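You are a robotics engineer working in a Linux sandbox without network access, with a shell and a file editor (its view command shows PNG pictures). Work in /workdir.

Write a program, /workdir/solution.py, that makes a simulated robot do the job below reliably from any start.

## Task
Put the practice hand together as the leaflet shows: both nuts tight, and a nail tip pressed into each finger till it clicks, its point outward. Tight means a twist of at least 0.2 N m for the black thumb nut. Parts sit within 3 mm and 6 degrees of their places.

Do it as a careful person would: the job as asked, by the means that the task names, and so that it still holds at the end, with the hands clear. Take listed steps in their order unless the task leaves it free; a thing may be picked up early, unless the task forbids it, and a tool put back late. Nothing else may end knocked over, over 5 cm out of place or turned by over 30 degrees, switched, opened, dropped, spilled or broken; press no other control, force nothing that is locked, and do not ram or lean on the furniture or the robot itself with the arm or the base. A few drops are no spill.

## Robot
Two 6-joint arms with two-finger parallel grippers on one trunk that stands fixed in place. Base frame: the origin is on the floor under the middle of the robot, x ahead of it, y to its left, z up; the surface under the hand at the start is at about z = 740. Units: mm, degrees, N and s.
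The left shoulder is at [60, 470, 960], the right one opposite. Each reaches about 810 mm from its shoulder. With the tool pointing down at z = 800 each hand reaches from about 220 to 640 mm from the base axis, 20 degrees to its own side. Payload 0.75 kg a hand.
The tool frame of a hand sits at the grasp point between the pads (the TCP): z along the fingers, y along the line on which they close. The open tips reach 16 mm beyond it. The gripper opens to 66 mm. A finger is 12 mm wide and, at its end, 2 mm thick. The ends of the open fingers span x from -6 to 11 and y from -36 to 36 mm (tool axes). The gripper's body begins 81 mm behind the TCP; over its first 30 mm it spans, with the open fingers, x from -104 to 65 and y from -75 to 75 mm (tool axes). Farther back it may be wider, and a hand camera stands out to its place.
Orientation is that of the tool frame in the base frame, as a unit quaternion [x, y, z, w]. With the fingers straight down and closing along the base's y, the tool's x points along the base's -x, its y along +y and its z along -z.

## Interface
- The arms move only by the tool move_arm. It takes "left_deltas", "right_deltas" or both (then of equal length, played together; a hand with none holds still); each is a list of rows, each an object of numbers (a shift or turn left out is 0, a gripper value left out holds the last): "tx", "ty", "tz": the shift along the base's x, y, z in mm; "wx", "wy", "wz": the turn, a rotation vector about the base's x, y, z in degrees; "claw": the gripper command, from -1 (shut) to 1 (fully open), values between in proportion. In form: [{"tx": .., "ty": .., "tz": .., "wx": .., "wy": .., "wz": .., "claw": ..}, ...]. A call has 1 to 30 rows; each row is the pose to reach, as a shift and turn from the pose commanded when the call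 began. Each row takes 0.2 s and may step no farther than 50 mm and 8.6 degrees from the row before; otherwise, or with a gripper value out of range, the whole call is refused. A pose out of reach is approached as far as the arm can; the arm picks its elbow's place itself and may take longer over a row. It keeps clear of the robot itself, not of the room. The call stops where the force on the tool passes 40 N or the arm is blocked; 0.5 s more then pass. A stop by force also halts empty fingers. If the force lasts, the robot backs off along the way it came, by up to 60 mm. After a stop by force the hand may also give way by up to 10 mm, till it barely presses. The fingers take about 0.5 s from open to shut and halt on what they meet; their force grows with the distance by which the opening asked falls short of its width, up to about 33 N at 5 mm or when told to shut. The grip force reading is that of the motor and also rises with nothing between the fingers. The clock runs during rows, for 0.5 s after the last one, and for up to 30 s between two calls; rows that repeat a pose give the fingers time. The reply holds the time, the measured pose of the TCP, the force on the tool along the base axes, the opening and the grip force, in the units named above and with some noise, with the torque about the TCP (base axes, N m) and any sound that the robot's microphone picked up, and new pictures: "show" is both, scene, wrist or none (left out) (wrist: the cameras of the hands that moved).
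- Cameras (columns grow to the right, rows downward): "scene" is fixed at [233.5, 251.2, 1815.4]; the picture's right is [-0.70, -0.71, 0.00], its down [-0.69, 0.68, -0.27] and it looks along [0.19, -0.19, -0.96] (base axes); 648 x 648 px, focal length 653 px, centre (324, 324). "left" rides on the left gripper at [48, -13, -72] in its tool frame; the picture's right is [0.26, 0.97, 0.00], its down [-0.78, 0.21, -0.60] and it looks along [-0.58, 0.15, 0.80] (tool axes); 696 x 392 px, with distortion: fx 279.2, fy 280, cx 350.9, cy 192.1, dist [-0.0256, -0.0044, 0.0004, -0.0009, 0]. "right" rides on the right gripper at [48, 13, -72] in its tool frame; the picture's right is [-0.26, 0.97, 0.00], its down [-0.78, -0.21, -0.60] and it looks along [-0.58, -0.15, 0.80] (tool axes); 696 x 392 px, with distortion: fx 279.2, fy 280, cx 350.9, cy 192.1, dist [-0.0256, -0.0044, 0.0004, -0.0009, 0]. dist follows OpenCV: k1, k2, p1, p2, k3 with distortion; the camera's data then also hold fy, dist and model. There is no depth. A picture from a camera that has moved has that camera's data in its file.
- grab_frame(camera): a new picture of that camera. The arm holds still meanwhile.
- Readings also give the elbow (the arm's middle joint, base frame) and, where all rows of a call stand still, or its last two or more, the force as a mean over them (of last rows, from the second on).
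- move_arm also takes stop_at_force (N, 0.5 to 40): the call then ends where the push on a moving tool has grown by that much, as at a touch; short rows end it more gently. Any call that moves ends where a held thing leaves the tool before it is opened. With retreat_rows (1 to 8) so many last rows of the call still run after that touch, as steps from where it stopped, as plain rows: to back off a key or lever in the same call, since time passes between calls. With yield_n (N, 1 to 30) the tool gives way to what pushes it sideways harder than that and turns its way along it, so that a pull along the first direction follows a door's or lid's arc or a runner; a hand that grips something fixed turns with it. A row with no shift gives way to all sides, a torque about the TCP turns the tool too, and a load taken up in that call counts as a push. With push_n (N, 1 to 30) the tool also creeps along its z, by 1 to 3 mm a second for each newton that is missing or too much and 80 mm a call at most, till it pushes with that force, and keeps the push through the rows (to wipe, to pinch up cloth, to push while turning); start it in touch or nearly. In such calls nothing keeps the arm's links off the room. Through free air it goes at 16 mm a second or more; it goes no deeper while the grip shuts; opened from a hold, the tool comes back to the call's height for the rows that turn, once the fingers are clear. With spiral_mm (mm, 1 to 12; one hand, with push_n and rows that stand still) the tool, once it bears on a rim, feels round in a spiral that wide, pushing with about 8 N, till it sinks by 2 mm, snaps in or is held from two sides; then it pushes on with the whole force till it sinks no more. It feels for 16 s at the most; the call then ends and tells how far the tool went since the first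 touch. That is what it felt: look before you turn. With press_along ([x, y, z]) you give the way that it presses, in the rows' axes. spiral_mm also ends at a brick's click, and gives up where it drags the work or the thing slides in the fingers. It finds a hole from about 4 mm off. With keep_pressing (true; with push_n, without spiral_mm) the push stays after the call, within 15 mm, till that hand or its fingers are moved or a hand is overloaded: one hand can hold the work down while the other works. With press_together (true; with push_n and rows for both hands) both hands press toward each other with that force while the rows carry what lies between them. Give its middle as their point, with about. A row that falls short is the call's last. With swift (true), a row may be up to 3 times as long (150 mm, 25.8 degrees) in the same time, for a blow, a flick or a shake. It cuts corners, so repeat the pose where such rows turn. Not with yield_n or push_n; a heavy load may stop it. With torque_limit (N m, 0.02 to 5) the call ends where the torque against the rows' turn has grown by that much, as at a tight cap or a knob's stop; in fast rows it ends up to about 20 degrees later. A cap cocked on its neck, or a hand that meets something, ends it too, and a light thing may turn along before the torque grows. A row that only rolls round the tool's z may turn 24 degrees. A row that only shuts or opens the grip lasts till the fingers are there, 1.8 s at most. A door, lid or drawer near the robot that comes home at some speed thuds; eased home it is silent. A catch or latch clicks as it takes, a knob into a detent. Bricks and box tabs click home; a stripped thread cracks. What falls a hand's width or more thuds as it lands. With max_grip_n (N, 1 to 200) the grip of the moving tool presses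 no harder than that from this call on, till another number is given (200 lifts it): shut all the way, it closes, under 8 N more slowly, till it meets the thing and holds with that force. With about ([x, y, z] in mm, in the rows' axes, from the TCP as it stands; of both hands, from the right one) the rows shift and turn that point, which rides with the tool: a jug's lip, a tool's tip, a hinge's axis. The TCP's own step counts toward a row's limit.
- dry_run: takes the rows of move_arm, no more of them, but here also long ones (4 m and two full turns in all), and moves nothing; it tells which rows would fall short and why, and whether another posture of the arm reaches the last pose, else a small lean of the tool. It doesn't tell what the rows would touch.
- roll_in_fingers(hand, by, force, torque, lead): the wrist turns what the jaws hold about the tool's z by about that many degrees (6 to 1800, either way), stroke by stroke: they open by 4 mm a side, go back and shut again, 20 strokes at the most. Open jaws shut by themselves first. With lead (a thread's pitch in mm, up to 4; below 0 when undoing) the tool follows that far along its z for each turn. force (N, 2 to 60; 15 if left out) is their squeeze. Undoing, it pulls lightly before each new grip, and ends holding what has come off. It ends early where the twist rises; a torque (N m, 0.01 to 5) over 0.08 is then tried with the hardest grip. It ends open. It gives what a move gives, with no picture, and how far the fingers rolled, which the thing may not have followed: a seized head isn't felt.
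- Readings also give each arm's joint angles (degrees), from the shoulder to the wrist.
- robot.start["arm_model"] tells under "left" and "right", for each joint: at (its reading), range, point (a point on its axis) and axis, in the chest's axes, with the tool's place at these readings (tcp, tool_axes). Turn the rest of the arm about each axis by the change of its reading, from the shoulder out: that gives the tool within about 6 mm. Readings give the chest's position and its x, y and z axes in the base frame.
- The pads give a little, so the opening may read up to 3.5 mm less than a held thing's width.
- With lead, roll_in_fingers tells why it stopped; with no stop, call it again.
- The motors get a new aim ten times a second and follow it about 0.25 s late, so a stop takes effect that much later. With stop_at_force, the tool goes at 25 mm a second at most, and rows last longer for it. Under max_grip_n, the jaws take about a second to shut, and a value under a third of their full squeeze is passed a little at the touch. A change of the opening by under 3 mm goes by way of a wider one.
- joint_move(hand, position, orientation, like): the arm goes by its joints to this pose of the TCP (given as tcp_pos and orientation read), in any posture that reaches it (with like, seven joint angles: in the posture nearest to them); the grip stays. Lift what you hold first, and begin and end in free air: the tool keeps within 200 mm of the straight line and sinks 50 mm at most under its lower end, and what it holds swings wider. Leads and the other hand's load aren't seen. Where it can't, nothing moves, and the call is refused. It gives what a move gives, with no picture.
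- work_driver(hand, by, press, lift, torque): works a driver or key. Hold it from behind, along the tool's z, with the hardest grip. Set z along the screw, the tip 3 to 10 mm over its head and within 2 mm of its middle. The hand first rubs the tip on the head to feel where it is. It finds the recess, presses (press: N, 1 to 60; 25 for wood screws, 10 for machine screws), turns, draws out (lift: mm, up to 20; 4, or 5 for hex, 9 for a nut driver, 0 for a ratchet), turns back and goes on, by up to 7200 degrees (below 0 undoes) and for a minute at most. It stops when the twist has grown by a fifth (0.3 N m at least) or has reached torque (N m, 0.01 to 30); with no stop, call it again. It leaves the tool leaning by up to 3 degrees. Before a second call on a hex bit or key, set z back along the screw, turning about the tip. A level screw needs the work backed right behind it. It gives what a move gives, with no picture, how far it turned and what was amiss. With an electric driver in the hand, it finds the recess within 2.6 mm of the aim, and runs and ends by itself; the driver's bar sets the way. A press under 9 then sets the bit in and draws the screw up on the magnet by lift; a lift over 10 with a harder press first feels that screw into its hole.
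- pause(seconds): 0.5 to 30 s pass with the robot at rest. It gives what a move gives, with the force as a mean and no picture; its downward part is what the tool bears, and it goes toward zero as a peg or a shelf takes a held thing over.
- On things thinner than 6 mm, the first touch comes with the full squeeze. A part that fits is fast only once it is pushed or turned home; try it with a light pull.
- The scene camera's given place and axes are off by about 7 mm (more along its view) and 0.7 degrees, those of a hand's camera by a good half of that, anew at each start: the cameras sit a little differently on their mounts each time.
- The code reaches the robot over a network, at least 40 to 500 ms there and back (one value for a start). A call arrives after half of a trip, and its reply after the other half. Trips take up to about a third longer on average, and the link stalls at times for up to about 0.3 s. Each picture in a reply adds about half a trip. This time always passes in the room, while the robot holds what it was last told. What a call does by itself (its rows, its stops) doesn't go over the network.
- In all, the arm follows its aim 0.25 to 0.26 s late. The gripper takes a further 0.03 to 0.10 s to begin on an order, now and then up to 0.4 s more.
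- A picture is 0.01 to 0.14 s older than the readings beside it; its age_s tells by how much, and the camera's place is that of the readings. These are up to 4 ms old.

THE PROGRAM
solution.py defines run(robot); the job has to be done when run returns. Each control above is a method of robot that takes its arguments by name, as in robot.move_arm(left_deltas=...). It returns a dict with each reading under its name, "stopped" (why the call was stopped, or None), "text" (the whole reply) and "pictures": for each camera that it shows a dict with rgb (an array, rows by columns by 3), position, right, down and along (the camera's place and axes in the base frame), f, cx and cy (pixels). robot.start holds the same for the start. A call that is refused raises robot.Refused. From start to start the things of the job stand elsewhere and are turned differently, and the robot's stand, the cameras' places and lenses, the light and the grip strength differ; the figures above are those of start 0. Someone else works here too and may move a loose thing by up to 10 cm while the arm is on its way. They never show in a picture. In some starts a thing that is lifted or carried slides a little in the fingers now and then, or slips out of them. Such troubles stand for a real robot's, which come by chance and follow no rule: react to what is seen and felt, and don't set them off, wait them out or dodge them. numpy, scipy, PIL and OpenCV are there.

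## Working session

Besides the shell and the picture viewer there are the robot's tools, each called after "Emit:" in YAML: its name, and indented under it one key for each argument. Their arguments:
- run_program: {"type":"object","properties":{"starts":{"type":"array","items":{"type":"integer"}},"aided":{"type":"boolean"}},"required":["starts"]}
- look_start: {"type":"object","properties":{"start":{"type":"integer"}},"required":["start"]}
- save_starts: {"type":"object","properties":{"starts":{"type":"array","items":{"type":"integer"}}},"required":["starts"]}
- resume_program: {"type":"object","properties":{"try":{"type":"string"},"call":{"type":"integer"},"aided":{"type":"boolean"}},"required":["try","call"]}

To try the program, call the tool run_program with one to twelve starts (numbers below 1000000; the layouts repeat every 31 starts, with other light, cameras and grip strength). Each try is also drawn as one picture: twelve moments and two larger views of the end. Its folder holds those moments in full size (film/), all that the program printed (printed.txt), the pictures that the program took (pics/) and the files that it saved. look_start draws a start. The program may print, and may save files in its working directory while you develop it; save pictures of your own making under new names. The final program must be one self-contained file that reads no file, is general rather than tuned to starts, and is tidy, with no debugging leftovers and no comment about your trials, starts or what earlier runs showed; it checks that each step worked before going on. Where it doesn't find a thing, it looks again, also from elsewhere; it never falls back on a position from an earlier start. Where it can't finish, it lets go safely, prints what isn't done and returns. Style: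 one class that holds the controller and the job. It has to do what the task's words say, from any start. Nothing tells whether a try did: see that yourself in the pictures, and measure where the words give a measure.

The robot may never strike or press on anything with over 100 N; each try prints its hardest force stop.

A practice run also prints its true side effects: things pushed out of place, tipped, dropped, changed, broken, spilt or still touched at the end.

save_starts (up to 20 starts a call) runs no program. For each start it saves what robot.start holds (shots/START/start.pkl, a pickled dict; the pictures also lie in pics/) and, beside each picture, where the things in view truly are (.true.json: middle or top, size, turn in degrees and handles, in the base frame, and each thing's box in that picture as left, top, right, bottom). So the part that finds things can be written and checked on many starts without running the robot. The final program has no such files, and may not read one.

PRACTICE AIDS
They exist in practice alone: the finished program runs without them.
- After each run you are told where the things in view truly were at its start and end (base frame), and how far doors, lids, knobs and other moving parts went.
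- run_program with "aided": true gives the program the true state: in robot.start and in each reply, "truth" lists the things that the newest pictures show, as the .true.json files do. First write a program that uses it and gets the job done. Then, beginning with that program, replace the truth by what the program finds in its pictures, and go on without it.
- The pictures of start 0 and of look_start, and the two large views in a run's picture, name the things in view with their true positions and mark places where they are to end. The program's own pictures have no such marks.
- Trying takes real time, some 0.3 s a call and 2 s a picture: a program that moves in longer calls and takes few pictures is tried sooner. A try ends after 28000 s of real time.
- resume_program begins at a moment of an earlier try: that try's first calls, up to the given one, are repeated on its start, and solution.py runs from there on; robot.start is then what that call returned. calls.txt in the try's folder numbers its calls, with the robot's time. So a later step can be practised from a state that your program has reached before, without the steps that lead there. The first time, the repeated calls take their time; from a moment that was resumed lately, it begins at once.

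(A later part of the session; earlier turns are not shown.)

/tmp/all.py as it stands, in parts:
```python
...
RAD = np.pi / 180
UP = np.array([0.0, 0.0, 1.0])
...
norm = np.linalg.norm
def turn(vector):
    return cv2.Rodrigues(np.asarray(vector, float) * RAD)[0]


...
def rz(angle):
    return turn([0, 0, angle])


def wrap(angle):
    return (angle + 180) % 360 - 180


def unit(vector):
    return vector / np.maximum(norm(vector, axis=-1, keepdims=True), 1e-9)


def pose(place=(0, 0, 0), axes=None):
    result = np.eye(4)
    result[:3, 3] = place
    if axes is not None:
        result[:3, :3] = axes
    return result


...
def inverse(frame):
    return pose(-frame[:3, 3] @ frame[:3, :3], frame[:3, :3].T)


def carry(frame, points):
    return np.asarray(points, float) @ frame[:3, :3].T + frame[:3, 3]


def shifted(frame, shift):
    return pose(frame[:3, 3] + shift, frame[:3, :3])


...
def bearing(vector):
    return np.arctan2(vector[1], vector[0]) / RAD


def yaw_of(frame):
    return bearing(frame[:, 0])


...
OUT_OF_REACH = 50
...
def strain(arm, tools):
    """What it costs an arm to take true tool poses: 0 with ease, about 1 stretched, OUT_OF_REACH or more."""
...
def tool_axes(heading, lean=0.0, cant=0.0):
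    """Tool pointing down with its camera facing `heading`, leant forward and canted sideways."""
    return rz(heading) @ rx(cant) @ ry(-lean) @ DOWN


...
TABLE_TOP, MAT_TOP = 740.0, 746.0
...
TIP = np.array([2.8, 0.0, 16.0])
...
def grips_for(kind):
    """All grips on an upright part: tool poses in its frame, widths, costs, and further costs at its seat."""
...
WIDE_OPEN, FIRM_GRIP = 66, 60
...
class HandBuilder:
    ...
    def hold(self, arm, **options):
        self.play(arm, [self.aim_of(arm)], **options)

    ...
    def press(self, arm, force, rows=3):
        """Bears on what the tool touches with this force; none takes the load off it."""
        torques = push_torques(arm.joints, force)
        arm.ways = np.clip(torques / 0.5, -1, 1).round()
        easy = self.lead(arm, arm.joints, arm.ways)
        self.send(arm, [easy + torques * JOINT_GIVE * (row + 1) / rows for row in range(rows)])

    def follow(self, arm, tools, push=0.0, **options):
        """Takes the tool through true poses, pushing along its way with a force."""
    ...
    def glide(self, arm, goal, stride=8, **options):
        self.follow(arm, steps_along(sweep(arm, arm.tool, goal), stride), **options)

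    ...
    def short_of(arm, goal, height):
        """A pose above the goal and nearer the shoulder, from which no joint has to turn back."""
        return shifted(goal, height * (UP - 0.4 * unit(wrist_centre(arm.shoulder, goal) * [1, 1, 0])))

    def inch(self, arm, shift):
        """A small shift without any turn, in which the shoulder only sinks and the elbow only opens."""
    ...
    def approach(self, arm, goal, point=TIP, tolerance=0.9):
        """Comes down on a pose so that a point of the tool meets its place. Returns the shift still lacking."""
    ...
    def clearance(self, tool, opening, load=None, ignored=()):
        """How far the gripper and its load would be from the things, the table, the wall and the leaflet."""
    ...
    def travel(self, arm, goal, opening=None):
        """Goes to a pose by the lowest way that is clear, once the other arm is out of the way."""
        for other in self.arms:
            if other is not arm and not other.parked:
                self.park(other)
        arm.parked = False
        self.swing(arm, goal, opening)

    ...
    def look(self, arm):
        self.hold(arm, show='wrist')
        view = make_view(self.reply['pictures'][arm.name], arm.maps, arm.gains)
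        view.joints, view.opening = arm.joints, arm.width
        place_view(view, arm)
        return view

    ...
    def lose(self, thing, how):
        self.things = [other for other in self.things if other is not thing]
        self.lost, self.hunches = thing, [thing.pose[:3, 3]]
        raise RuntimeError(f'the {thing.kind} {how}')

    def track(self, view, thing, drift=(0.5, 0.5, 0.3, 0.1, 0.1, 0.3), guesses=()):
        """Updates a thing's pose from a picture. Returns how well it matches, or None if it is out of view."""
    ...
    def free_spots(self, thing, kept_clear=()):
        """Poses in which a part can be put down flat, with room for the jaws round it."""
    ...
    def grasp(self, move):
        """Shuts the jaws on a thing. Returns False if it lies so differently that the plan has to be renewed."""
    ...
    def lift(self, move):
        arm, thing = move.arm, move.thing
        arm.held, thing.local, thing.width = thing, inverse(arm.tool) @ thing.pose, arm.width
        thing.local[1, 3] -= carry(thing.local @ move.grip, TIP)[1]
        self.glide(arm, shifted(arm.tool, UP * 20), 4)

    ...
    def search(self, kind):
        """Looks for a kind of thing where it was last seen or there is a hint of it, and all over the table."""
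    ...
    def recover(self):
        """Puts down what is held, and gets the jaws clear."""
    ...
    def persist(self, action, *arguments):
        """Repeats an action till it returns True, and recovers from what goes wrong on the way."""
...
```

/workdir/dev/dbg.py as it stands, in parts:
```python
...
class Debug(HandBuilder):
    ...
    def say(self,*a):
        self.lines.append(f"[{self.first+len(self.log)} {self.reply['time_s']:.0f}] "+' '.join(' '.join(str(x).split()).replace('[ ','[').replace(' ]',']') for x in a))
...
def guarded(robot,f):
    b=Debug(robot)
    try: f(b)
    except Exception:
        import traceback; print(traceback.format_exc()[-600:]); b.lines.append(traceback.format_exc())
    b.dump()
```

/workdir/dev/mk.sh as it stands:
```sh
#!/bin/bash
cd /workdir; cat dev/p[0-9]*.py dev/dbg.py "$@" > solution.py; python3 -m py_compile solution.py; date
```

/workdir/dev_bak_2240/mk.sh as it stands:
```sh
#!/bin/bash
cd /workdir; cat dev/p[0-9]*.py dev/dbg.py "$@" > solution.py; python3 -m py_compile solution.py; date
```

```bash
cd /workdir/dev; cat p2_vision.py
```

```text
# ---------------------------------------------------------------- fitting shapes to pictures

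TABLE, BLUE, WHITE, SKIN, PURPLE, RED, BLACK, HOLE, STEEL, JAW = range(10)
TINTS = np.array([[170, 170, 170], [85, 115, 155], [200, 200, 200], [205, 160, 138], [105, 72, 150],
                  [165, 30, 38], [35, 35, 38], [25, 22, 22], [110, 110, 110], [18, 18, 18]], float)


def contrast_table():
    """For each pair of tints: the colour direction that tells them apart whatever the shading, and how well."""
    step = TINTS[:, None] - TINTS[None]
    grey = step.mean(axis=2, keepdims=True)
    dark = TINTS.max(axis=1) < 50
    share = np.where(dark[:, None] | dark[None], 1.0, 0.08)[..., None]
    table = unit(step - grey + share * grey + 1e-6)
    either_way = (norm(step - grey, axis=2) < 15) & (dark[:, None] == dark[None])
    table[either_way] = 3 ** -0.5
    return table, np.where(either_way, np.where(dark, 0.08, 0.4), 1)


CONTRAST, PLAINNESS = contrast_table()


def shape(*pieces):
    """A rigid body made of convex pieces, each given as (tint, corner points)."""
    planes, starts, ends, faces, owner = [], [], [], [], []
    for index, (_, points) in enumerate(pieces):
        hull = ConvexHull(points)
        starts.append(sum(map(len, planes)))
        planes.append(np.unique(hull.equations.round(4), axis=0))
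        face, slot = np.nonzero(hull.neighbors > np.arange(len(hull.neighbors))[:, None])
        pair = np.stack([hull.equations[face, :3], hull.equations[hull.neighbors[face, slot], :3]], axis=1)
        corners = np.stack([hull.simplices[face, (slot + 1) % 3], hull.simplices[face, (slot + 2) % 3]], axis=1)
        for (a, b), normals in zip(hull.points[corners], pair):
            if normals[0] @ normals[1] < 0.99999:
                cuts = np.linspace(a, b, int(norm(b - a) / 12) + 2)
                ends += zip(cuts[:-1], cuts[1:])
                faces += [normals] * (len(cuts) - 1)
                owner += [index] * (len(cuts) - 1)
    points = np.vstack([points for _, points in pieces])
    middle = (points.min(axis=0) + points.max(axis=0)) / 2
    return Record(pieces=pieces, planes=np.vstack(planes).astype(np.float32), starts=np.array(starts),
                  ends=np.array(ends), faces=np.array(faces), owner=np.array(owner),
                  tints=np.array([tint for tint, _ in pieces]), points=points,
                  samples=np.unique(np.vstack(ends + [corners.mean(axis=0) for _, corners in pieces]).round(), axis=0),
                  middle=middle, half=np.ptp(points, axis=0) / 2, radius=norm(points - middle, axis=1).max())


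def project(view, points):
    """Pixels and depths of points given in the base frame."""
    local = (np.asarray(points, float) - view.pose[:3, 3]) @ view.pose[:3, :3]
    depth = local[..., 2]
    return local[..., :2] / np.maximum(depth, 1)[..., None] * view.focal + view.centre, depth


def rays(view, pixels):
    """Lines of sight through pixels, scaled to a depth of one."""
    plane = (np.asarray(pixels, float) - view.centre) / view.focal
    return np.concatenate([plane, np.ones_like(plane[..., :1])], axis=-1) @ view.pose[:3, :3].T


def on_level(view, pixels, height):
    sight = rays(view, pixels)
    reach = (height - view.pose[2, 3]) / np.minimum(sight[..., 2:], -1e-3)
    return view.pose[:3, 3] + sight * reach


def sample(image, pixels):
    pixels = np.asarray(pixels, np.float32)
    grid = pixels.reshape(len(pixels), -1, 2)
    return cv2.remap(image, grid, None, cv2.INTER_LINEAR).reshape(pixels.shape[:-1] + image.shape[2:])


def cast(view, pixels, bodies):
    """For each pixel: depth, body, piece and tint of the nearest of the (shape, pose) bodies."""
    sight, eye = rays(view, pixels), view.pose[:3, 3]
    heading = unit(sight)
    depth = np.full(len(sight), np.inf)
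    body, piece, tint = np.full(len(sight), -1), np.full(len(sight), -1), np.full(len(sight), TABLE)
    for index, (form, frame) in enumerate(bodies):
        offset = carry(frame, form.middle) - eye
        near = np.nonzero(offset @ offset - np.maximum(heading @ offset, 0) ** 2 < form.radius ** 2)[0]
        if not len(near):
            continue
        gap = -(form.planes[:, :3] @ carry(inverse(frame), eye) + form.planes[:, 3]).astype(np.float32)
        slope = (sight[near] @ frame[:3, :3]).astype(np.float32) @ form.planes[:, :3].T
        slope[slope == 0] = 1e-9
        reach = gap / slope
        enter = np.maximum.reduceat(np.where(slope < 0, reach, 0), form.starts, axis=1)
        leave = np.minimum.reduceat(np.where(slope > 0, reach, 1e9), form.starts, axis=1)
        enter[enter >= leave] = np.inf
        closer = enter.min(axis=1) < depth[near]
        near, first = near[closer], enter.argmin(axis=1)[closer]
        depth[near], body[near], piece[near] = enter.min(axis=1)[closer], index, first
        tint[near] = form.tints[first]
    return depth, body, piece, tint


def outline(view, form, frame, others, count=260):
    """Points on the edges of a body that ought to show in the picture, or None."""
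    eye = carry(inverse(frame), view.pose[:3, 3])
    facing = np.einsum('ijk,ik->ij', form.faces, unit(eye - form.ends[:, 0]))
    rim = (facing[:, 0] > 0) != (facing[:, 1] > 0)
    sharp = np.einsum('ij,ij->i', form.faces[:, 0], form.faces[:, 1]) < 0.3
    crease = sharp & (facing.min(axis=1) > 0) & (form.faces[:, :, 2].max(axis=1) > 0.9)
    crease &= ~np.isin(form.tints[form.owner], (HOLE, JAW, STEEL))
    corners, depth = project(view, carry(frame, form.ends))
    size = np.array(view.rgb.shape[1::-1])
    framed = ((corners > -30) & (corners < size + 30)).all(axis=(1, 2)) & (depth.min(axis=1) > 20)
    chosen = np.nonzero((rim | crease) & framed)[0]
    if not len(chosen):
        return None
    length = norm(corners[chosen, 1] - corners[chosen, 0], axis=1) + 1e-9
    total = np.cumsum(length)
    marks = np.arange(0.5, total[-1], max(2.0, total[-1] / count))
    if not len(marks):
        return None
    slot = np.searchsorted(total, marks)
    edge, part = chosen[slot], ((total[slot] - marks) / length[slot])[:, None]
    points = form.ends[edge, 0] * part + form.ends[edge, 1] * (1 - part)
    pixels, depth = project(view, carry(frame, points))
    normal = unit(corners[edge, 1] - corners[edge, 0]) @ [[0, 1], [-1, 0]]
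    faces = form.faces[edge]
    top = faces[np.arange(len(edge)), faces[:, :, 2].argmax(axis=1)]
    outward = faces.sum(axis=1) - crease[edge, None] * 2 * top
    beyond = project(view, carry(frame, points + 0.1 * outward))[0] - pixels
    normal *= np.where((beyond * normal).sum(axis=1) < 0, -1, 1)[:, None]
    found = cast(view, np.vstack([pixels - 0.4 * normal, pixels + 1.5 * normal]), [(form, frame)] + others)
    (_, far), (body, next_body), (piece, next_piece), (tint, next_tint) = (np.split(a, 2) for a in found)
    same_piece = (next_body == 0) & (next_piece == piece)
    keep = (body == 0) & (piece == form.owner[edge]) & (crease[edge] == same_piece)
    keep &= same_piece | (far > depth - 4)
    keep &= same_piece | (tint != next_tint) | (far > depth + 6)
    keep &= sample(view.clear, pixels) > 0.99
    if keep.sum() < 6:
        return None
    # An upright white face takes on the colour of what it stands on.
    upright = faces[np.arange(len(edge)), facing[edge].argmax(axis=1)] @ frame[2, :3] < 0.5
    next_tint[upright & (tint == WHITE) & (next_tint == BLUE)] = WHITE
    return Record(points=points[keep], pixels=pixels[keep], normal=normal[keep], piece=piece[keep],
                  tint=tint[keep], colour=CONTRAST[tint, next_tint][keep], plain=PLAINNESS[tint, next_tint][keep])


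def peaks(response, steps, floor):
    """Places and heights of the three best maxima of each row."""
    left, middle, right = response[:, :-2], response[:, 1:-1], response[:, 2:]
    height = np.where((middle > left) & (middle >= right) & (middle > floor), middle, 0)
    place = steps[1:-1] + 0.5 * (right - left) / np.maximum(2 * middle - left - right, 1e-6) * (steps[1] - steps[0])
    best = np.argsort(-height, axis=1)[:, :3]
    height, place = np.take_along_axis(height, best, 1), np.take_along_axis(place, best, 1)
    return np.where(height > 0, place, 1e3), height


def cross_sections(view, marks, span, sides):
    """Steps across each mark, the colours met there and whether the picture is clear there."""
    steps = np.arange(-span - 1.5, span + 1.6, 0.5)
    across = marks.pixels[:, None] + steps[:, None] * marks.normal[:, None]
    along = (marks.normal @ [[0, 1], [-1, 0]])[:, None]
    colours = sum(sample(view.rgb, across + side * along) for side in sides) / len(sides)
    return steps, colours, sample(view.clear, across) > 0.99


def find_edges(view, marks, span):
    """Looks across each mark for the colour step that belongs there."""
    steps, colours, clear = cross_sections(view, marks, span, (-1, 0, 1))
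    profile = np.einsum('ijk,ik->ij', colours, marks.colour)
    drop = profile[:, :-4] + profile[:, 1:-3] - profile[:, 3:-1] - profile[:, 4:]
    drop = np.where(marks.plain[:, None] < 1, abs(drop), drop) * clear[:, 2:-2]
    marks.offset, height = peaks(drop, steps[2:-2], 7.0)
    marks.trust = np.minimum(height / 20, 1) * (height / np.maximum(height[:, :1], 1e-6)) ** 1.5
    marks.trust *= np.where(marks.plain < 1, 0.6, 1)[:, None]
    return marks


def equations(view, marks, frame, about, width):
    """Normal equations for the twist about a point that puts a body's marks on the edges found."""
    rows = np.arange(len(marks.points))
    points = carry(frame, marks.points)
    pixels, depth = project(view, points)
    miss = marks.offset - ((pixels - marks.pixels) * marks.normal).sum(axis=1)[:, None]
    weight = marks.trust / (1 + (miss / width) ** 2) ** 2
    best = weight.argmax(axis=1)
    marks.miss = miss[rows, best]
    plane = (pixels - view.centre) / view.focal
    pull = np.c_[marks.normal, -(marks.normal * plane).sum(axis=1)] @ view.pose[:3, :3].T
    pull *= (view.focal / np.maximum(depth, 20))[:, None]
    slopes = np.c_[pull, np.cross(points - about, pull) * RAD]
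    weighted = slopes.T * weight[rows, best] * min(1, 120 / len(rows)) / max(1, width) ** 2
    return weighted @ slopes, weighted @ marks.miss


def fit(views, form, prior, spread, others=(), spans=(10, 4, 2.5)):
    """Fits a body to pictures. `spread` is the covariance of the prior pose's twist."""
    frame, stiffness = prior, np.linalg.inv(spread)
    for span in spans:
        seen = [(view, outline(view, form, frame, list(others))) for view in views]
        seen = [(view, find_edges(view, marks, span)) for view, marks in seen if marks]
        if not seen:
            return Record(pose=prior, spread=spread, score=0.0, count=0)
        for width in span * np.array([0.9, 0.6, 0.45, 0.35]):
            terms = [equations(view, marks, frame, frame[:3, 3], width) for view, marks in seen]
            certainty, pull = map(sum, zip(*terms))
            frame = twisted(frame, np.linalg.solve(certainty + stiffness,
                                                   pull + stiffness @ twist_between(frame, prior)))
    miss, tint, plain = (np.concatenate([getattr(marks, name) for _, marks in seen])
                         for name in ('miss', 'tint', 'plain'))
    # Edges between two dark faces count only in a light that shows them.
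    score = max(np.average(1 / (1 + (miss / 1.2) ** 4), weights=weights / np.sqrt(np.bincount(tint)[tint]))
                for weights in (plain, np.maximum(plain, 0.4)))
    return Record(pose=frame, spread=np.linalg.inv(certainty + stiffness), count=len(miss), score=score)


def loose(*sigmas):
    return np.diag(np.square(sigmas, dtype=float))


def lens_maps(picture):
    """Where each pixel of the undistorted picture lies in the raw one."""
    height, width = picture['rgb'].shape[:2]
    focal, cx, cy = picture['f'], picture['cx'], picture['cy']
    raw = np.array([[focal, 0, cx], [0, picture.get('fy', focal), cy], [0, 0, 1]])
    ideal = np.array([[focal, 0, cx], [0, focal, cy], [0, 0, 1]])
    bend = np.array(picture.get('dist', np.zeros(5)), float)
    return cv2.initUndistortRectifyMap(raw, bend, None, ideal, (width, height), cv2.CV_32FC1)


def camera_pose(picture):
    left, _, right = np.linalg.svd(np.array([picture['right'], picture['down'], picture['along']], float).T)
    return pose(picture['position'], left @ right)


def white_balance(rgb):
    """Channel gains that make the table and the other greyish things grey."""
    colours = cv2.blur(rgb.astype(np.float32), (5, 5))[::4, ::4].reshape(-1, 3) + 1
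    colours = colours[(colours[:, 1] > 90) & (colours.max(axis=1) < 235)]
    cast_of = np.log(colours / colours[:, 1:2])
    middle = np.array([0.05, 0, -0.1])
    for radius in (0.2, 0.1, 0.06):
        near = norm(cast_of - middle, axis=1) < radius
        if near.any():
            middle = np.median(cast_of[near], axis=0)
    return np.exp(-middle).astype(np.float32)


def make_view(picture, maps, gains):
    raw = picture['rgb'].astype(np.float32)
    rgb = raw * (1 + (gains - 1) * np.minimum((255 - raw.min(axis=2, keepdims=True)) / 20, 1))
    red, green, blue = np.moveaxis(rgb, 2, 0)
    clipped = raw[..., 0] > 250
    red[clipped] = np.maximum(red, green * (green / (blue + 1)) ** 1.4)[clipped]
    rgb = cv2.remap(rgb, *maps, cv2.INTER_CUBIC)
    clear = np.zeros(rgb.shape[:2], np.float32)
    clear[3:-3, 3:-3] = 1
    return Record(rgb=cv2.GaussianBlur(rgb, (0, 0), 0.6), clear=clear, pose=camera_pose(picture),
                  focal=float(picture['f']), centre=np.array([picture['cx'], picture['cy']]) - 0.5)
```

```bash
cd /workdir/dev; grep -n -A7 "^def tool_axes\|^def steps_along\|^def straight\|^def strain" p0_geom.py p1_arm.py | cut -d- -f3- | head -60; grep -n "^def " p4_find.py p0_geom.py p1_arm.py | cut -d: -f3 | tr '\n' ' '; sed -n '/^def ground_under/,/^def best_views/p' p4_find.py | head -90
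```

```text
p1_arm.py:120:def strain(arm, tools):
    """What it costs an arm to take true tool poses: 0 with ease, about 1 stretched, OUT_OF_REACH or more."""
    tools = inverse(base_error(arm.shoulder, arm.errors)) @ tools
    joints = joints_for(arm.shoulder, tools) - arm.errors[ZEROS]
    wrist = wrist_centre(arm.shoulder, tools)
    reach = norm(wrist, axis=-1)
    barred = (reach > WRIST_REACH - 2) | (trunk_gap(tools) < 8) | (wrist_margin(joints) < 6)
    barred |= ((joints < EASY_RANGE[:, 0]) | (joints > EASY_RANGE[:, 1])).any(axis=-1)

p1_arm.py:162:def straight(start, end):
    twist = twist_between(start, end)
    return lambda share: twisted(start, twist * share)


p1_arm.py:167:def steps_along(way, stride, swing=7.0):
    """Poses along a way, at most `stride` mm and `swing` degrees apart."""
    rough = [way(share) for share in np.linspace(0, 1, 7)]
    twists = np.array([twist_between(a, b) for a, b in zip(rough, rough[1:])])
    count = int(6 * max(norm(twists[:, :3], axis=1).max() / stride, norm(twists[:, 3:], axis=1).max() / swing)) + 1
    return [way(share) for share in np.linspace(0, 1, count + 1)[1:]]


p1_arm.py:175:def tool_axes(heading, lean=0.0, cant=0.0):
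    """Tool pointing down with its camera facing `heading`, leant forward and canted sideways."""
    return rz(heading) @ rx(cant) @ ry(-lean) @ DOWN


def camera_mount(arm, errors):
    return twisted(arm.mount, errors[MOUNT])

def colour_classes(rgb) def find_mat(view) def grid_marks(view, mat, span) def calibrate(arm, views, mat, span, with_grid=False) def place_view(view, arm) def ground_under(slabs, points) def colour_maps(views, slabs, height) def vacancy(mat, outlines) def stencils(form, axes, cell) def likely_places(maps, vacant, mat, form, side, count) def settled(form, slabs, frame) def lying_poses(form, slabs, frame) def best_views(views, form, frame, count) def gap(first, second, enough=25.0) def turn(vector) def turn_vector(matrix) def rx(angle) def ry(angle) def rz(angle) def wrap(angle) def unit(vector) def pose(place=(0, 0, 0), axes=None) def flat(x, y, z, yaw=0.0) def inverse(frame) def carry(frame, points) def shifted(frame, shift) def twisted(frame, twist) def twist_between(start, end) def bearing(vector) def yaw_of(frame) def tilt_of(frame) def lever(offset) def both(axes) def chain(shoulder, joints) def jacobian(shoulder, joints) def wrist_centre(shoulder, tool) def joints_for(shoulder, tool) def best_joints(shoulder, tool, joints) def weight_torques(joints) def push_torques(joints, force) def joint_play(joints) def joint_lag(joints, ways) def joint_errors(errors, joints) def base_error(shoulder, errors) def true_tool(shoulder, errors, joints) def read_joints(shoulder, errors, tool) def trunk_gap(tools) def wrist_margin(joints) def strain(arm, tools) def sweep(arm, start, end) def straight(start, end) def steps_along(way, stride, swing=7.0) def tool_axes(heading, lean=0.0, cant=0.0) def camera_mount(arm, errors) def camera_slopes(arm, errors, joints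) def ground_under(slabs, points):
    """Height under each point of the table or of the (pose of the top, size) slabs that lie on it."""
    heights = np.full(points.shape[:-1], TABLE_TOP)
    for top, size in slabs:
        heights[(abs(carry(inverse(top), points)[..., :2]) < size / 2).all(axis=-1)] = top[2, 3]
    return heights


def colour_maps(views, slabs, height):
    """The table from above, as a map for each tint: 1 where it shows, -1 where it doesn't, 0 unseen."""
    mat = slabs[0][0]
    cells = np.stack(np.meshgrid(*map(np.arange, MAP_SHAPE[::-1])), axis=-1) * CELL + MAP_CORNER
    points = carry(mat, np.dstack([cells, np.zeros(MAP_SHAPE)]))
    points[..., 2] = cv2.blur(ground_under(slabs, points), (15, 15)) + height
    maps, total = {}, np.full(MAP_SHAPE, 1e-12, np.float32)
    for view in views:
        pixels, depth = project(view, points)
        sight = points - view.pose[:3, 3]
        floor = cells[..., 0] - sight @ mat[:3, 0] * height / sight[..., 2] < TABLE_FRONT
        seen = (sample(view.clear, pixels) > 0.99) & (depth > 30)
        weight = (seen * (-sight[..., 2] / norm(sight, axis=2)) ** 16 * (200 / sight[..., 2]) ** 4).astype(np.float32)
        rgb = sample(view.rgb, pixels)
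        classes = colour_classes(rgb)
        classes[SKIN] *= ~floor
        light = rgb.max(axis=2) + 5
        for tint, brushes, limit in ((HOLE, STROKES, 0.25), (BLACK, [np.ones((27, 27))], 0.3)):
            around = np.min([cv2.morphologyEx(light, cv2.MORPH_CLOSE, np.uint8(brush)) for brush in brushes], axis=0)
            classes[tint] = np.clip((1 - light / around - limit) / 0.2, 0, 1)
        classes[BLACK] *= 1 - classes[BLUE] - classes[PURPLE] - classes[RED]
        classes[WHITE] *= 1 - classes[BLACK]
        for tint, share in classes.items():
            maps[tint] = maps.get(tint, 0) + weight * (2 * share - 1)
        total += weight
    return {tint: (votes / total).astype(np.float32) for tint, votes in maps.items()}


def vacancy(mat, outlines):
    """A map of the table that is 0 within the outlines of sets of points, and 1 elsewhere."""
    vacant = np.ones(MAP_SHAPE, np.uint8)
    for points in outlines:
        corners = (carry(inverse(mat), points)[:, :2] - MAP_CORNER) / CELL
        cv2.fillConvexPoly(vacant, cv2.convexHull(corners.round().astype(np.int32)), 0)
    return vacant


def stencils(form, axes, cell):
    """Weights over a body seen from above, for each tint. They sum to one on a perfect match."""
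    half = int((norm(form.points @ axes[:2].T, axis=1).max() + 9) / cell)
    canvas = np.zeros((2 * half + 1, 2 * half + 1), np.uint8)
    for tint, points in sorted(form.pieces, key=lambda piece: (piece[1] @ axes[2]).max()):
        corners = ((points @ axes[:2].T / cell + half) * 16).round().astype(np.int32)
        cv2.fillConvexPoly(canvas, cv2.convexHull(corners), int(tint), shift=4)
    masks = {tint: canvas == tint for tint in set(form.tints) - {STEEL}}
    weights = {tint: mask / np.sqrt(mask.sum()) for tint, mask in masks.items() if mask.any()}
    ring = (cv2.dilate(canvas, np.ones((7, 7), np.uint8)) > 0) & (canvas == 0)
    if form is FORMS['riser'] and axes[2, 2] > 0.9:
        weights[HOLE] *= 2.5
    else:
        weights[form.tints[0]] -= ring / np.sqrt(ring.sum())
    total = sum(abs(weight).sum() for weight in weights.values())
    return {tint: (weight / total).astype(np.float32) for tint, weight in weights.items()}


def likely_places(maps, vacant, mat, form, side, count):
    """The poses on the table at which a body, turned onto one side, matches the colour maps best."""
    round_outline = any(form is FORMS[kind] for kind in ROUND) and abs(side[2, 2]) > 0.9
    coarse = 1 + int(form.radius / 65)
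    maps = {tint: np.ascontiguousarray(cv2.blur(maps[tint], (coarse | 1,) * 2)[::coarse, ::coarse])
            for tint in set(form.tints) - {STEEL}}
    best, heading = 0, 0
    for yaw in range(0, 360, 360 if round_outline else 6 if form.radius > 25 else 15):
        score = sum(cv2.filter2D(maps[tint], -1, weights, borderType=cv2.BORDER_CONSTANT)
                    for tint, weights in stencils(form, rz(yaw) @ side, CELL * coarse).items())
        best, heading = np.maximum(best, score), np.where(score > best, yaw, heading)
    places, best = [], best * vacant[::coarse, ::coarse]
    while len(places) < count and best.max() > 0.24:
        row, column = np.unravel_index(best.argmax(), best.shape)
        spot = np.array([column, row]) * CELL * coarse + MAP_CORNER
        places.append(mat @ pose([*spot, 0], rz(heading[row, column]) @ side))
        cv2.circle(best, (int(column), int(row)), 13, 0, -1)
    return places


def settled(form, slabs, frame):
    """The pose near a given one in which a body lies as low as the ground lets it."""
    points = carry(frame, form.samples)
    centre = (points.mean(axis=0) + carry(frame, form.middle)) / 2
    rise, *slope = linprog([1, 0, 0], -np.c_[np.ones(len(points)), (points - centre)[:, :2]],
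                           points[:, 2] - ground_under(slabs, points), bounds=[(None, None)] + [(-0.5, 0.5)] * 2).x
    return pose(centre + rise * UP, turn(np.cross([*slope, 0], UP) / RAD)) @ shifted(frame, -centre)
```

```bash
cd /workdir/dev; sed -n '/^def lying_poses/,$p' p4_find.py; sed -n '/^def colour_classes/,/^def find_mat/p' p4_find.py; grep -n "^DOWN" p0_geom.py p1_arm.py; cat sh.py | head -30
```

```text
def lying_poses(form, slabs, frame):
    """The ways in which a body may lie here, flat or tipped over a slab's edge, each with its spread."""
    points = carry(frame, form.points)
    grounds = np.unique(ground_under(slabs, points))
    rocking = 0.3 if tilt_of(frame) < 5 else 8
    ways = [(shifted(frame, UP * (ground - points[:, 2].min())), loose(6, 6, 0.5, rocking, rocking, 6))
            for ground in grounds[[0, -1]]]
    if grounds[-1] > MAT_TOP + 2 * PLATE_TOP:
        return [(shifted(frame, UP * (ground - points[:, 2].min() - 2)), loose(6, 6, 4, 10, 10, 6))
                for ground in np.unique(grounds // 4 * 4 + 2)]
    if len(grounds) == 1:
        return ways[:1]
    top, size = next(slab for slab in slabs if slab[0][2, 3] == grounds[-1])
    middle, drop = carry(frame, form.middle), np.ptp(grounds)
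    local = carry(inverse(top), middle)[:2]
    axis = np.argmax(abs(local) - size / 2)
    outward = top[:3, axis] * np.sign(local[axis])
    overhang = abs(local[axis]) - size[axis] / 2
    extent = ((points - middle) @ outward).max()
    ways = [way for way, possible in zip(ways, (overhang > extent - 6, overhang < 0.2 * extent + 4)) if possible]
    for lying in {max(extent + overhang + change, 1.5 * drop) for change in ((-6, 0) if extent < 25 else (0,))}:
        if lying > 0.6 * extent:
            axes = turn(np.cross(UP, outward) * np.arcsin(drop / lying) / RAD)
            tipped = pose(middle, axes) @ shifted(frame, -middle)
            lowest = carry(tipped, form.points)[:, 2].min()
            ways.append((shifted(tipped, UP * (grounds[0] - lowest)), loose(6, 6, 1.2, 6, 6, 6)))
    return ways + [(settled(form, slabs, frame), loose(6, 6, 1.2, 6, 6, 6))]


def best_views(views, form, frame, count):
    """The pictures that show a body best."""
    def worth(view):
        pixels, depth = project(view, carry(frame, form.points))
        shown = ((sample(view.clear, pixels) > 0.99) & (depth > 20)).mean()
        sight = view.pose[:3, 3] - frame[:3, 3]
        return shown ** 2 * sight[2] / norm(sight) ** 2

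    return [view for view in sorted(views, key=worth, reverse=True)[:count] if worth(view) > 0]


def gap(first, second, enough=25.0):
    """About how far apart two (shape, pose) bodies are; below zero if they overlap."""
    apart = norm(carry(first[1], first[0].middle) - carry(second[1], second[0].middle))
    if apart > first[0].radius + second[0].radius + enough:
        return enough
    least = enough
    for (form, frame), (other, other_frame) in ((first, second), (second, first)):
        points = carry(inverse(other_frame) @ frame, form.samples)
        points = points[(abs(points - other.middle) < other.half + least).all(axis=1)]
        if len(points):
            heights = points @ other.planes[:, :3].T + other.planes[:, 3]
            least = min(least, np.maximum.reduceat(heights, other.starts, axis=1).min())
    return least
def colour_classes(rgb):
    """How much each pixel looks like blue, white, skin, purple and red, from 0 to 1."""
    red, green, blue = np.moveaxis(np.log(np.maximum(rgb, 0) + np.maximum(rgb - 200, 0) ** 2 / 70 + 12), -1, 0)

    def above(value, limit):
        return np.clip(0.5 + (value - limit) / 0.08, 0, 1)

    classes = {BLUE: above(blue - red, 0.26) * above(green - red, 0.07) * above(5.4, red),
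               RED: above(red - green, 0.72),
               PURPLE: above(red - green, 0.1) * above(blue - green, 0.22) * above(blue - red, -0.1)}
    classes[RED] *= 1 - classes[PURPLE]
    paleness = 0.04 * above(green, 5.4)
    classes[SKIN] = above(red - green, 0.125 - paleness) * above(red - blue, 0.2 - paleness) * (1 - classes[RED])
    classes[WHITE] = np.clip(1 - sum(classes.values()), 0, 1)
    return classes


def find_mat(view):
p0_geom.py:22:DOWN = np.diag([-1.0, 1.0, -1.0])
# sh.py RUN START:CALL,CALL ... [box=x0,y0,x1,y1] [scale=2] [cols=3] [plain=1]
from R import *
o=dict(a.split('=') for a in sys.argv[2:] if '=' in a); ims=[]; lab=[]
box=tuple(map(int,o['box'].split(','))) if 'box' in o else None
for a in sys.argv[2:]:
    if '=' in a: continue
    st,ns=a.split(':'); r=Run(sys.argv[1],st)
    for n in map(int,ns.split(',')):
        v=r.at(n); ims.append(draw2(v,[] if 'plain' in o else r.things(v.i,o.get('when','after')),float(o.get('scale',1)),box,float(o.get('gamma',1)))); lab.append(f'{st}:{n}')
mont(ims,'/workdir/v/a.png',int(o.get('cols',2)),1,lab)
```

```bash
cd /workdir/dev; cat > e18.py <<'EOF'
def tn(self,p):
    T=self.reply.get('truth') or []
    T=T['things'] if isinstance(T,dict) else T
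    ns=[t for t in T if 'nail' in t['name']]
    if not ns: return None
    t=min(ns,key=lambda t:norm(np.array(t['centre'])-p))
    return [t['centre'],t['yaw']-90,t['tilt'],t['foot_top_z']]
def rp(P): return np.array([np.degrees(np.arctan2(P[2,1],P[2,2])),np.degrees(np.arcsin(-P[2,0]))]).round()
def refind(self,thing,tag):
    p=thing.pose[:3,3]; others=[t for t in self.things if t is not thing]
    with suppress(RuntimeError): self.lose(thing,'x')
    self.lost=None; self.hunches=[p*[1,1,0]+UP*MAT_TOP]
    self.search('nail')
    new=[t for t in self.things if not any(t is o for o in others)]
    if not new: self.say('NOTE',tag,'notfound',tn(self,p)); return None
    t=new[0]
    self.say('NOTE',tag,round(t.score,2),carry(t.pose,t.form.middle).round(),round(yaw_of(t.pose)),rp(t.pose),'T',*(tn(self,t.pose[:3,3]) or []))
    return t
def turn_up(self,thing):
    P=thing.pose; axis=unit(P[:3,0]*[1,1,0]); roll=rp(P)[0]; centre=carry(P,(5,0,1.5)); opts=[]
    for arm in self.arms:
      for side in (90,-90):
        for total in ([-roll] if abs(roll)<80 else (76,-76)):
          for lean in range(-38,39,2):
            axes=tool_axes(bearing(axis)+side,lean); end=turn(axis*total)@axes
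            if end[2,2]>-np.cos(38.5*RAD): continue
            pad=TIP+([-3*np.sign(axes[2,0]),0,-1.5] if abs(roll)>80 else [0,0,-2])
            tool=pose(centre,axes)@pose(-pad)
            if self.clearance(tool,40,None,[thing])<0: continue
            for yaw in range(0,360,30):
                goal=pose(centre*[1,1,0]+UP*(MAT_TOP+7.3),rz(yaw)@end)@pose(-pad)
                opts.append((strain(arm,tool)+strain(arm,goal)+axes[2,2]+end[2,2]+2+abs(wrap(yaw))/200+arm.parked,len(opts),arm,tool,goal,pad,rz(yaw)@np.cross(axis*np.sign(total),UP),lean))
    if not opts or min(opts)[0]>OUT_OF_REACH: self.say('NOTE unreachable'); return False
    c,_,arm,tool,goal,pad,onward,lean=min(opts)
    move=Record(arm=arm,thing=thing,grip=inverse(P)@tool,width=28,ignored=[thing])
    self.travel(arm,self.short_of(arm,tool,12)@pose([0,0,-26]),WIDE_OPEN)
    s=self.track(self.look(arm),thing,(2,2,0.5,1,1,2))
    tool=shifted(tool,(carry(thing.pose,(5,0,1.5))-centre)*[1,1,0])
    self.glide(arm,self.short_of(arm,tool,20),opening=44)
    miss=self.approach(arm,tool,pad)
    self.look(arm)
    self.hold(arm,opening=0,max_grip_n=GRIP)
    self.look(arm); w=arm.width; t0=tn(self,centre)
    self.glide(arm,shifted(arm.tool,UP*20),4)
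    self.travel(arm,self.short_of(arm,goal,15)); self.look(arm); w2=arm.width; t1=tn(self,centre)
    self.approach(arm,goal,pad)
    if abs(roll)>80:
        self.follow(arm,[shifted(goal,onward*d-UP*2) for d in (0,2,4,6,8)],3)
    else: self.inch(arm,-1*UP)
    self.look(arm); t2=tn(self,centre); d=(carry(arm.tool,pad)-carry(goal,pad))
    self.say('NOTE  turn',round(c,1),'lean',lean,round(s or 0,2),miss.round(1),'w',w,w2,arm.width,'tilts',*[t and t[2] for t in (t0,t1,t2)],t2 and t2[3],'moved',round(d@onward,1),round(d[2],1))
    self.press(arm,0*UP,1); self.hold(arm,opening=44); self.glide(arm,arm.tool@pose([0,0,-32]),5); self.hold(arm,opening=66)
    return True
GRIP=8
def go(self):
    self.persist(self.get_bearings); arm=self.arms[1]; grips=grips_for('nail')
    for k,thing in enumerate([t for t in self.things if t.kind=='nail']):
      try:
        g=grips.tools[np.argmin(strain(arm,thing.pose@grips.tools)+grips.costs)]
        move=Record(arm=arm,thing=thing,grip=g,width=14,ignored=[thing])
        if not self.grasp(move): self.grasp(move)
        self.lift(move)
        spots,costs=self.free_spots(thing)
        d=norm(spots[:,:2,3]-arm.shoulder[:2],axis=1); loc=(inverse(self.mat)@spots)[:,:2,3]
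        S=spots[np.argmin(costs*5+abs(d-480)/300+(abs(loc)>[105,340]).any(axis=1)*3)]
        self.travel(arm,pose(S[:3,3]+UP*(35+8*k),arm.tool[:3,:3]@turn(self.dice.normal(size=3)*[14,14,20])))
        arm.held=None; self.hold(arm,opening=66)
        thing=refind(self,thing,f'drop{k}')
        for n in range(3):
            if thing is None or abs(rp(thing.pose)[0])<20 or not turn_up(self,thing): break
            thing=refind(self,thing,' after')
      except RuntimeError as e:
        self.say('NOTE fail',e); arm.held=None; self.hold(arm,opening=66); self.recover()
def run(robot): guarded(robot,go)
EOF
bash mk.sh dev/e18.py
```

```text
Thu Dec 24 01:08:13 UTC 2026
```

Emit:
run_program:
  starts: [1015,992,997,1000]
  aided: true

```text
start 1015: the program ran to its end; ended at 308 s after 136 calls; force stops 0; side effects: none; picture: runs/030_start1015/film.png
truly, at the start (base frame, mm): hand rest middle [423.0, 22.0, 784.0], turned 3.0 degrees; round riser middle [626.0, 259.0, 749.0], turned 120.0 degrees; round riser middle [420.0, 321.0, 755.0], turned -6.0 degrees; finger bolster middle [359.0, 213.0, 760.0], turned 164.0 degrees; palm shell middle [517.0, 205.0, 755.0], turned -90.0 degrees; practice thumb middle [572.0, -443.0, 749.0], turned 1.0 degrees; medium practice finger middle [591.0, -57.0, 755.0], turned 168.0 degrees; long practice finger middle [499.0, -368.0, 755.0], turned -29.0 degrees; medium practice finger middle [522.0, -234.0, 755.0], turned -90.0 degrees; short practice finger middle [297.0, -182.0, 752.0], turned 168.0 degrees; domed hand shell middle [603.0, 361.0, 753.0], turned -93.0 degrees; black thumb nut middle [601.0, -154.0, 752.0], turned 77.0 degrees; black thumb nut middle [299.0, 39.0, 747.0], turned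 2.0 degrees; red nail tip middle [408.0, -130.0, 757.0], turned -90.0 degrees; red nail tip middle [408.0, -180.0, 757.0], turned -90.0 degrees; red nail tip middle [408.0, -230.0, 757.0], turned -90.0 degrees
truly, at the end (base frame, mm): hand rest middle [423.0, 22.0, 784.0], turned 3.0 degrees; round riser middle [626.0, 259.0, 749.0], turned 120.0 degrees; round riser middle [420.0, 321.0, 755.0], turned -6.0 degrees; finger bolster middle [359.0, 213.0, 760.0], turned 164.0 degrees; palm shell middle [517.0, 205.0, 755.0], turned -90.0 degrees; practice thumb middle [572.0, -443.0, 749.0], turned 1.0 degrees; medium practice finger middle [591.0, -57.0, 755.0], turned 168.0 degrees; long practice finger middle [500.0, -368.0, 755.0], turned -29.0 degrees; medium practice finger middle [522.0, -234.0, 755.0], turned -90.0 degrees; short practice finger middle [297.0, -182.0, 752.0], turned 168.0 degrees; domed hand shell middle [603.0, 361.0, 753.0], turned -93.0 degrees; black thumb nut middle [601.0, -154.0, 752.0], turned 77.0 degrees; black thumb nut middle [299.0, 39.0, 747.0], turned 2.0 degrees; red nail tip middle [476.0, -143.0, 751.0], turned 104.0 degrees; red nail tip middle [405.0, -156.0, 750.0], turned -69.0 degrees; red nail tip middle [519.0, -173.0, 751.0], turned 63.0 degrees
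wall 222 cpu 31

start 992: the program ran to its end; ended at 389 s after 168 calls; force stops 0; side effects: none; picture: runs/030_start992/film.png
truly, at the start (base frame, mm): hand rest middle [461.0, 25.0, 784.0], turned -90.0 degrees; round riser middle [294.0, 133.0, 749.0], turned -126.0 degrees; round riser middle [286.0, -86.0, 749.0], turned 83.0 degrees; finger bolster middle [320.0, 371.0, 760.0], turned 64.0 degrees; palm shell middle [517.0, 205.0, 755.0], turned -90.0 degrees; practice thumb middle [553.0, -327.0, 755.0], turned -65.0 degrees; medium practice finger middle [578.0, -139.0, 755.0], turned 74.0 degrees; long practice finger middle [333.0, -429.0, 749.0], turned 116.0 degrees; medium practice finger middle [498.0, -90.0, 755.0], turned 93.0 degrees; short practice finger middle [583.0, -422.0, 749.0], turned -153.0 degrees; domed hand shell middle [547.0, 370.0, 753.0], turned -133.0 degrees; black thumb nut middle [616.0, -236.0, 747.0], turned 127.0 degrees; black thumb nut middle [561.0, -264.0, 752.0], turned 22.0 degrees; red nail tip middle [408.0, -130.0, 757.0], turned -90.0 degrees; red nail tip middle [408.0, -180.0, 757.0], turned -90.0 degrees; red nail tip middle [408.0, -230.0, 757.0], turned -90.0 degrees
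truly, at the end (base frame, mm): hand rest middle [461.0, 25.0, 784.0], turned -90.0 degrees; round riser middle [294.0, 133.0, 749.0], turned -126.0 degrees; round riser middle [286.0, -86.0, 749.0], turned 83.0 degrees; finger bolster middle [320.0, 371.0, 760.0], turned 64.0 degrees; palm shell middle [517.0, 205.0, 755.0], turned -90.0 degrees; practice thumb middle [553.0, -327.0, 755.0], turned -65.0 degrees; medium practice finger middle [578.0, -139.0, 755.0], turned 74.0 degrees; long practice finger middle [333.0, -429.0, 749.0], turned 116.0 degrees; medium practice finger middle [498.0, -90.0, 755.0], turned 93.0 degrees; short practice finger middle [583.0, -422.0, 749.0], turned -153.0 degrees; domed hand shell middle [547.0, 370.0, 753.0], turned -133.0 degrees; black thumb nut middle [616.0, -236.0, 747.0], turned 127.0 degrees; black thumb nut middle [561.0, -264.0, 752.0], turned 22.0 degrees; red nail tip middle [458.0, -186.0, 750.0], turned -93.0 degrees; red nail tip middle [343.0, -143.0, 751.0], turned 138.0 degrees; red nail tip middle [518.0, -210.0, 750.0], turned -81.0 degrees
wall 271 cpu 34

start 997: the program ran to its end; ended at 426 s after 201 calls; force stops 0; side effects: none; picture: runs/030_start997/film.png
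truly, at the start (base frame, mm): hand rest middle [504.0, -40.0, 784.0], turned 86.0 degrees; round riser middle [339.0, 80.0, 755.0], turned 15.0 degrees; round riser middle [279.0, 233.0, 749.0], turned -94.0 degrees; finger bolster middle [332.0, 266.0, 760.0], turned 92.0 degrees; palm shell middle [517.0, 155.0, 755.0], turned -90.0 degrees; practice thumb middle [509.0, -501.0, 749.0], turned 71.0 degrees; medium practice finger middle [560.0, -180.0, 755.0], turned 84.0 degrees; long practice finger middle [564.0, -406.0, 755.0], turned 103.0 degrees; medium practice finger middle [518.0, -288.0, 755.0], turned 172.0 degrees; short practice finger middle [294.0, -166.0, 753.0], turned 147.0 degrees; domed hand shell middle [511.0, 337.0, 753.0], turned 12.0 degrees; black thumb nut middle [614.0, -255.0, 750.0], turned 65.0 degrees; black thumb nut middle [325.0, -263.0, 752.0], turned 161.0 degrees; red nail tip middle [408.0, -180.0, 757.0], turned -90.0 degrees; red nail tip middle [408.0, -230.0, 757.0], turned -90.0 degrees; red nail tip middle [408.0, -280.0, 757.0], turned -90.0 degrees
truly, at the end (base frame, mm): hand rest middle [504.0, -40.0, 784.0], turned 86.0 degrees; round riser middle [336.0, 75.0, 755.0], turned 19.0 degrees; round riser middle [279.0, 233.0, 749.0], turned -94.0 degrees; finger bolster middle [332.0, 266.0, 760.0], turned 92.0 degrees; palm shell middle [517.0, 155.0, 755.0], turned -90.0 degrees; practice thumb middle [509.0, -501.0, 749.0], turned 71.0 degrees; medium practice finger middle [560.0, -180.0, 755.0], turned 84.0 degrees; long practice finger middle [564.0, -406.0, 755.0], turned 103.0 degrees; medium practice finger middle [518.0, -288.0, 755.0], turned 172.0 degrees; short practice finger middle [294.0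, -166.0, 753.0], turned 147.0 degrees; domed hand shell middle [511.0, 337.0, 753.0], turned 13.0 degrees; black thumb nut middle [614.0, -255.0, 750.0], turned 65.0 degrees; black thumb nut middle [325.0, -263.0, 752.0], turned 161.0 degrees; red nail tip middle [293.0, 70.0, 748.0], turned -129.0 degrees; red nail tip middle [336.0, -172.0, 751.0], turned 173.0 degrees; red nail tip middle [326.0, 15.0, 750.0], turned -86.0 degrees
wall 312 cpu 40

start 1000: the program ran to its end; ended at 446 s after 215 calls; force stops 0; side effects: none; picture: runs/030_start1000/film.png
truly, at the start (base frame, mm): hand rest middle [482.0, 73.0, 784.0], turned 77.0 degrees; round riser middle [496.0, 405.0, 755.0], turned -86.0 degrees; round riser middle [272.0, 286.0, 749.0], turned -88.0 degrees; finger bolster middle [326.0, 390.0, 759.0], turned 43.0 degrees; palm shell middle [538.0, 243.0, 755.0], turned -92.0 degrees; practice thumb middle [330.0, -424.0, 749.0], turned 19.0 degrees; medium practice finger middle [602.0, -214.0, 755.0], turned -15.0 degrees; long practice finger middle [556.0, -323.0, 755.0], turned 81.0 degrees; medium practice finger middle [464.0, -225.0, 755.0], turned -172.0 degrees; short practice finger middle [520.0, -144.0, 755.0], turned -92.0 degrees; domed hand shell middle [602.0, 396.0, 753.0], turned -10.0 degrees; black thumb nut middle [276.0, -229.0, 746.0], turned 96.0 degrees; black thumb nut middle [356.0, -188.0, 752.0], turned -100.0 degrees; red nail tip middle [415.0, -87.0, 757.0], turned -92.0 degrees; red nail tip middle [413.0, -137.0, 757.0], turned -92.0 degrees; red nail tip middle [411.0, -187.0, 757.0], turned -92.0 degrees
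truly, at the end (base frame, mm): hand rest middle [482.0, 73.0, 784.0], turned 77.0 degrees; round riser middle [496.0, 405.0, 755.0], turned -86.0 degrees; round riser middle [272.0, 286.0, 749.0], turned -88.0 degrees; finger bolster middle [325.0, 390.0, 759.0], turned 43.0 degrees; palm shell middle [538.0, 243.0, 755.0], turned -92.0 degrees; practice thumb middle [330.0, -424.0, 749.0], turned 19.0 degrees; long practice finger middle [556.0, -323.0, 755.0], turned 81.0 degrees; medium practice finger middle [464.0, -225.0, 755.0], turned -172.0 degrees; short practice finger middle [521.0, -144.0, 755.0], turned -92.0 degrees; domed hand shell middle [602.0, 396.0, 753.0], turned -10.0 degrees; black thumb nut middle [276.0, -229.0, 746.0], turned 96.0 degrees; black thumb nut middle [356.0, -188.0, 752.0], turned -100.0 degrees; red nail tip middle [351.0, -56.0, 750.0], turned -85.0 degrees; red nail tip middle [512.0, -98.0, 750.0], turned -8.0 degrees; red nail tip middle [356.0, -113.0, 750.0], turned -111.0 degrees; red nail tip middle [352.0, -279.0, 751.0], turned 76.0 degrees
wall 331 cpu 40
```

```bash
cd /workdir/dev; cat > nt.sh <<'EOF'
#!/bin/bash
for d in /workdir/runs/$(printf %03d $1)_start${2:-*}; do echo "== ${d##*_start}"; grep -E 'NOTE|TROUBLE|Error' $d/trace.txt | sed -E 's/^\[([0-9]+) [0-9]+\] NOTE/\1/; s/\.0\b//g; s/\. / /g; s/\.\]/]/g; s/,//g' | cut -c1-${W:-150}; done
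EOF
bash nt.sh 30
```

```text
== 1000
75 drop0 0.97 [487 -235 750] 51 [0 0] T [511 -232 751] -129 173 [745 758]
91 drop1 0.9 [335 -62 749] 179 [26 15] T [356 -60 750] -180 20 [740 760]
111 turn 0.1 lean -16 0.92 [0.4 0 -0.2] w 22 0 0 tilts 26 20 4 [745 757] moved -4.9 5.1
121 after 0.96 [334 -57 749] -177 [24 16] T [355 -55 750] -176 20 [740 760]
132 fail stopped in row 4 (right hand): the held thing left the tool; the commanded pose is now the measured one
153 drop2 0.86 [333 -113 751] 159 [-0 0] T [351 -56 750] -175 20 [740 760]
169 drop3 0.97 [327 -279 750] 166 [-0 0] T [411 -187 757] -182 0 [752 762]
186 drop4 0.95 [490 -98 750] -159 [-46 8] T [513 -96 750] -159 44 [742 759]
205 turn 0.7 lean -32 0.98 [-0.2 -0.2 0.6] w 28.3 28.3 28.3 tilts 44 2 2 [747 758] moved 0.2 -0.3
215 after 0.88 [490 -101 751] -99 [-0 0] T [512 -98 750] -98 20 [740 760]
== 1015
74 drop0 0.97 [458 -142 751] -167 [0 0] T [476 -143 751] 14 173 [745 758]
91 drop1 0.97 [501 -171 751] 154 [-0 0] T [519 -173 751] -27 173 [745 758]
108 drop2 0.97 [334 -266 750] 170 [-0 0] T [408 -180 757] -180 0 [752 762]
116 fail the jaws missed the nail
136 drop4 0.99 [315 -168 751] -158 [-0 0] T [405 -156 750] -159 44 [742 759]
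== 992
73 drop0 0.9 [469 -245 750] 163 [-49 3] T [408 -230 757] -180 0 [752 762]
92 turn 0.3 lean 24 0.99 [-0.5 -0.2 -0.4] w 28.6 28.6 28.6 tilts 0 0 0 [752 762] moved 0.1 -0.3
102 after 0.83 [463 -250 751] 161 [0 0] T [408 -230 757] -180 0 [752 762]
119 drop1 0.79 [451 -196 751] 176 [0 0] T [458 -186 750] -183 20 [740 760]
135 drop2 0.84 [510 -219 751] -169 [-0 0] T [518 -210 750] -171 20 [740 760]
152 drop3 0.99 [469 -339 750] 136 [-0 0] T [518 -210 750] -171 20 [740 760]
168 drop4 0.98 [337 -153 750] -132 [0 0] T [343 -143 751] 48 173 [745 758]
== 997
76 drop0 0.92 [308 70 744] 103 [0 0] T [408 -180 757] -180 0 [752 762]
93 drop1 0.93 [348 -364 750] -169 [47 5] T [408 -280 757] -180 0 [752 762]
110 turn 0.4 lean -30 0.97 [-0 0.4 -0.5] w 28.4 28.4 28.4 tilts 0 0 0 [752 762] moved -0.3 -0.1
121 after 0.84 [346 -362 751] -170 [-0 0] T [408 -280 757] -180 0 [752 762]
137 drop2 0.87 [332 20 751] 167 [18 21] T [314 22 750] -192 44 [742 759]
154 drop3 0.78 [330 24 761] -1 [44 -50] T [314 22 750] -192 44 [742 759]
174 turn 0.3 lean -14 0.78 [0.2 -0.2 -0.7] w 0 0 0 tilts 44 44 32 [738 762] moved -5.1 2.9
184 after 0.77 [342 15 751] -177 [-0 0] T [326 15 750] -176 44 [742 759]
201 drop4 0.99 [351 -175 750] -98 [0 0] T [336 -172 751] 83 173 [745 758]
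```

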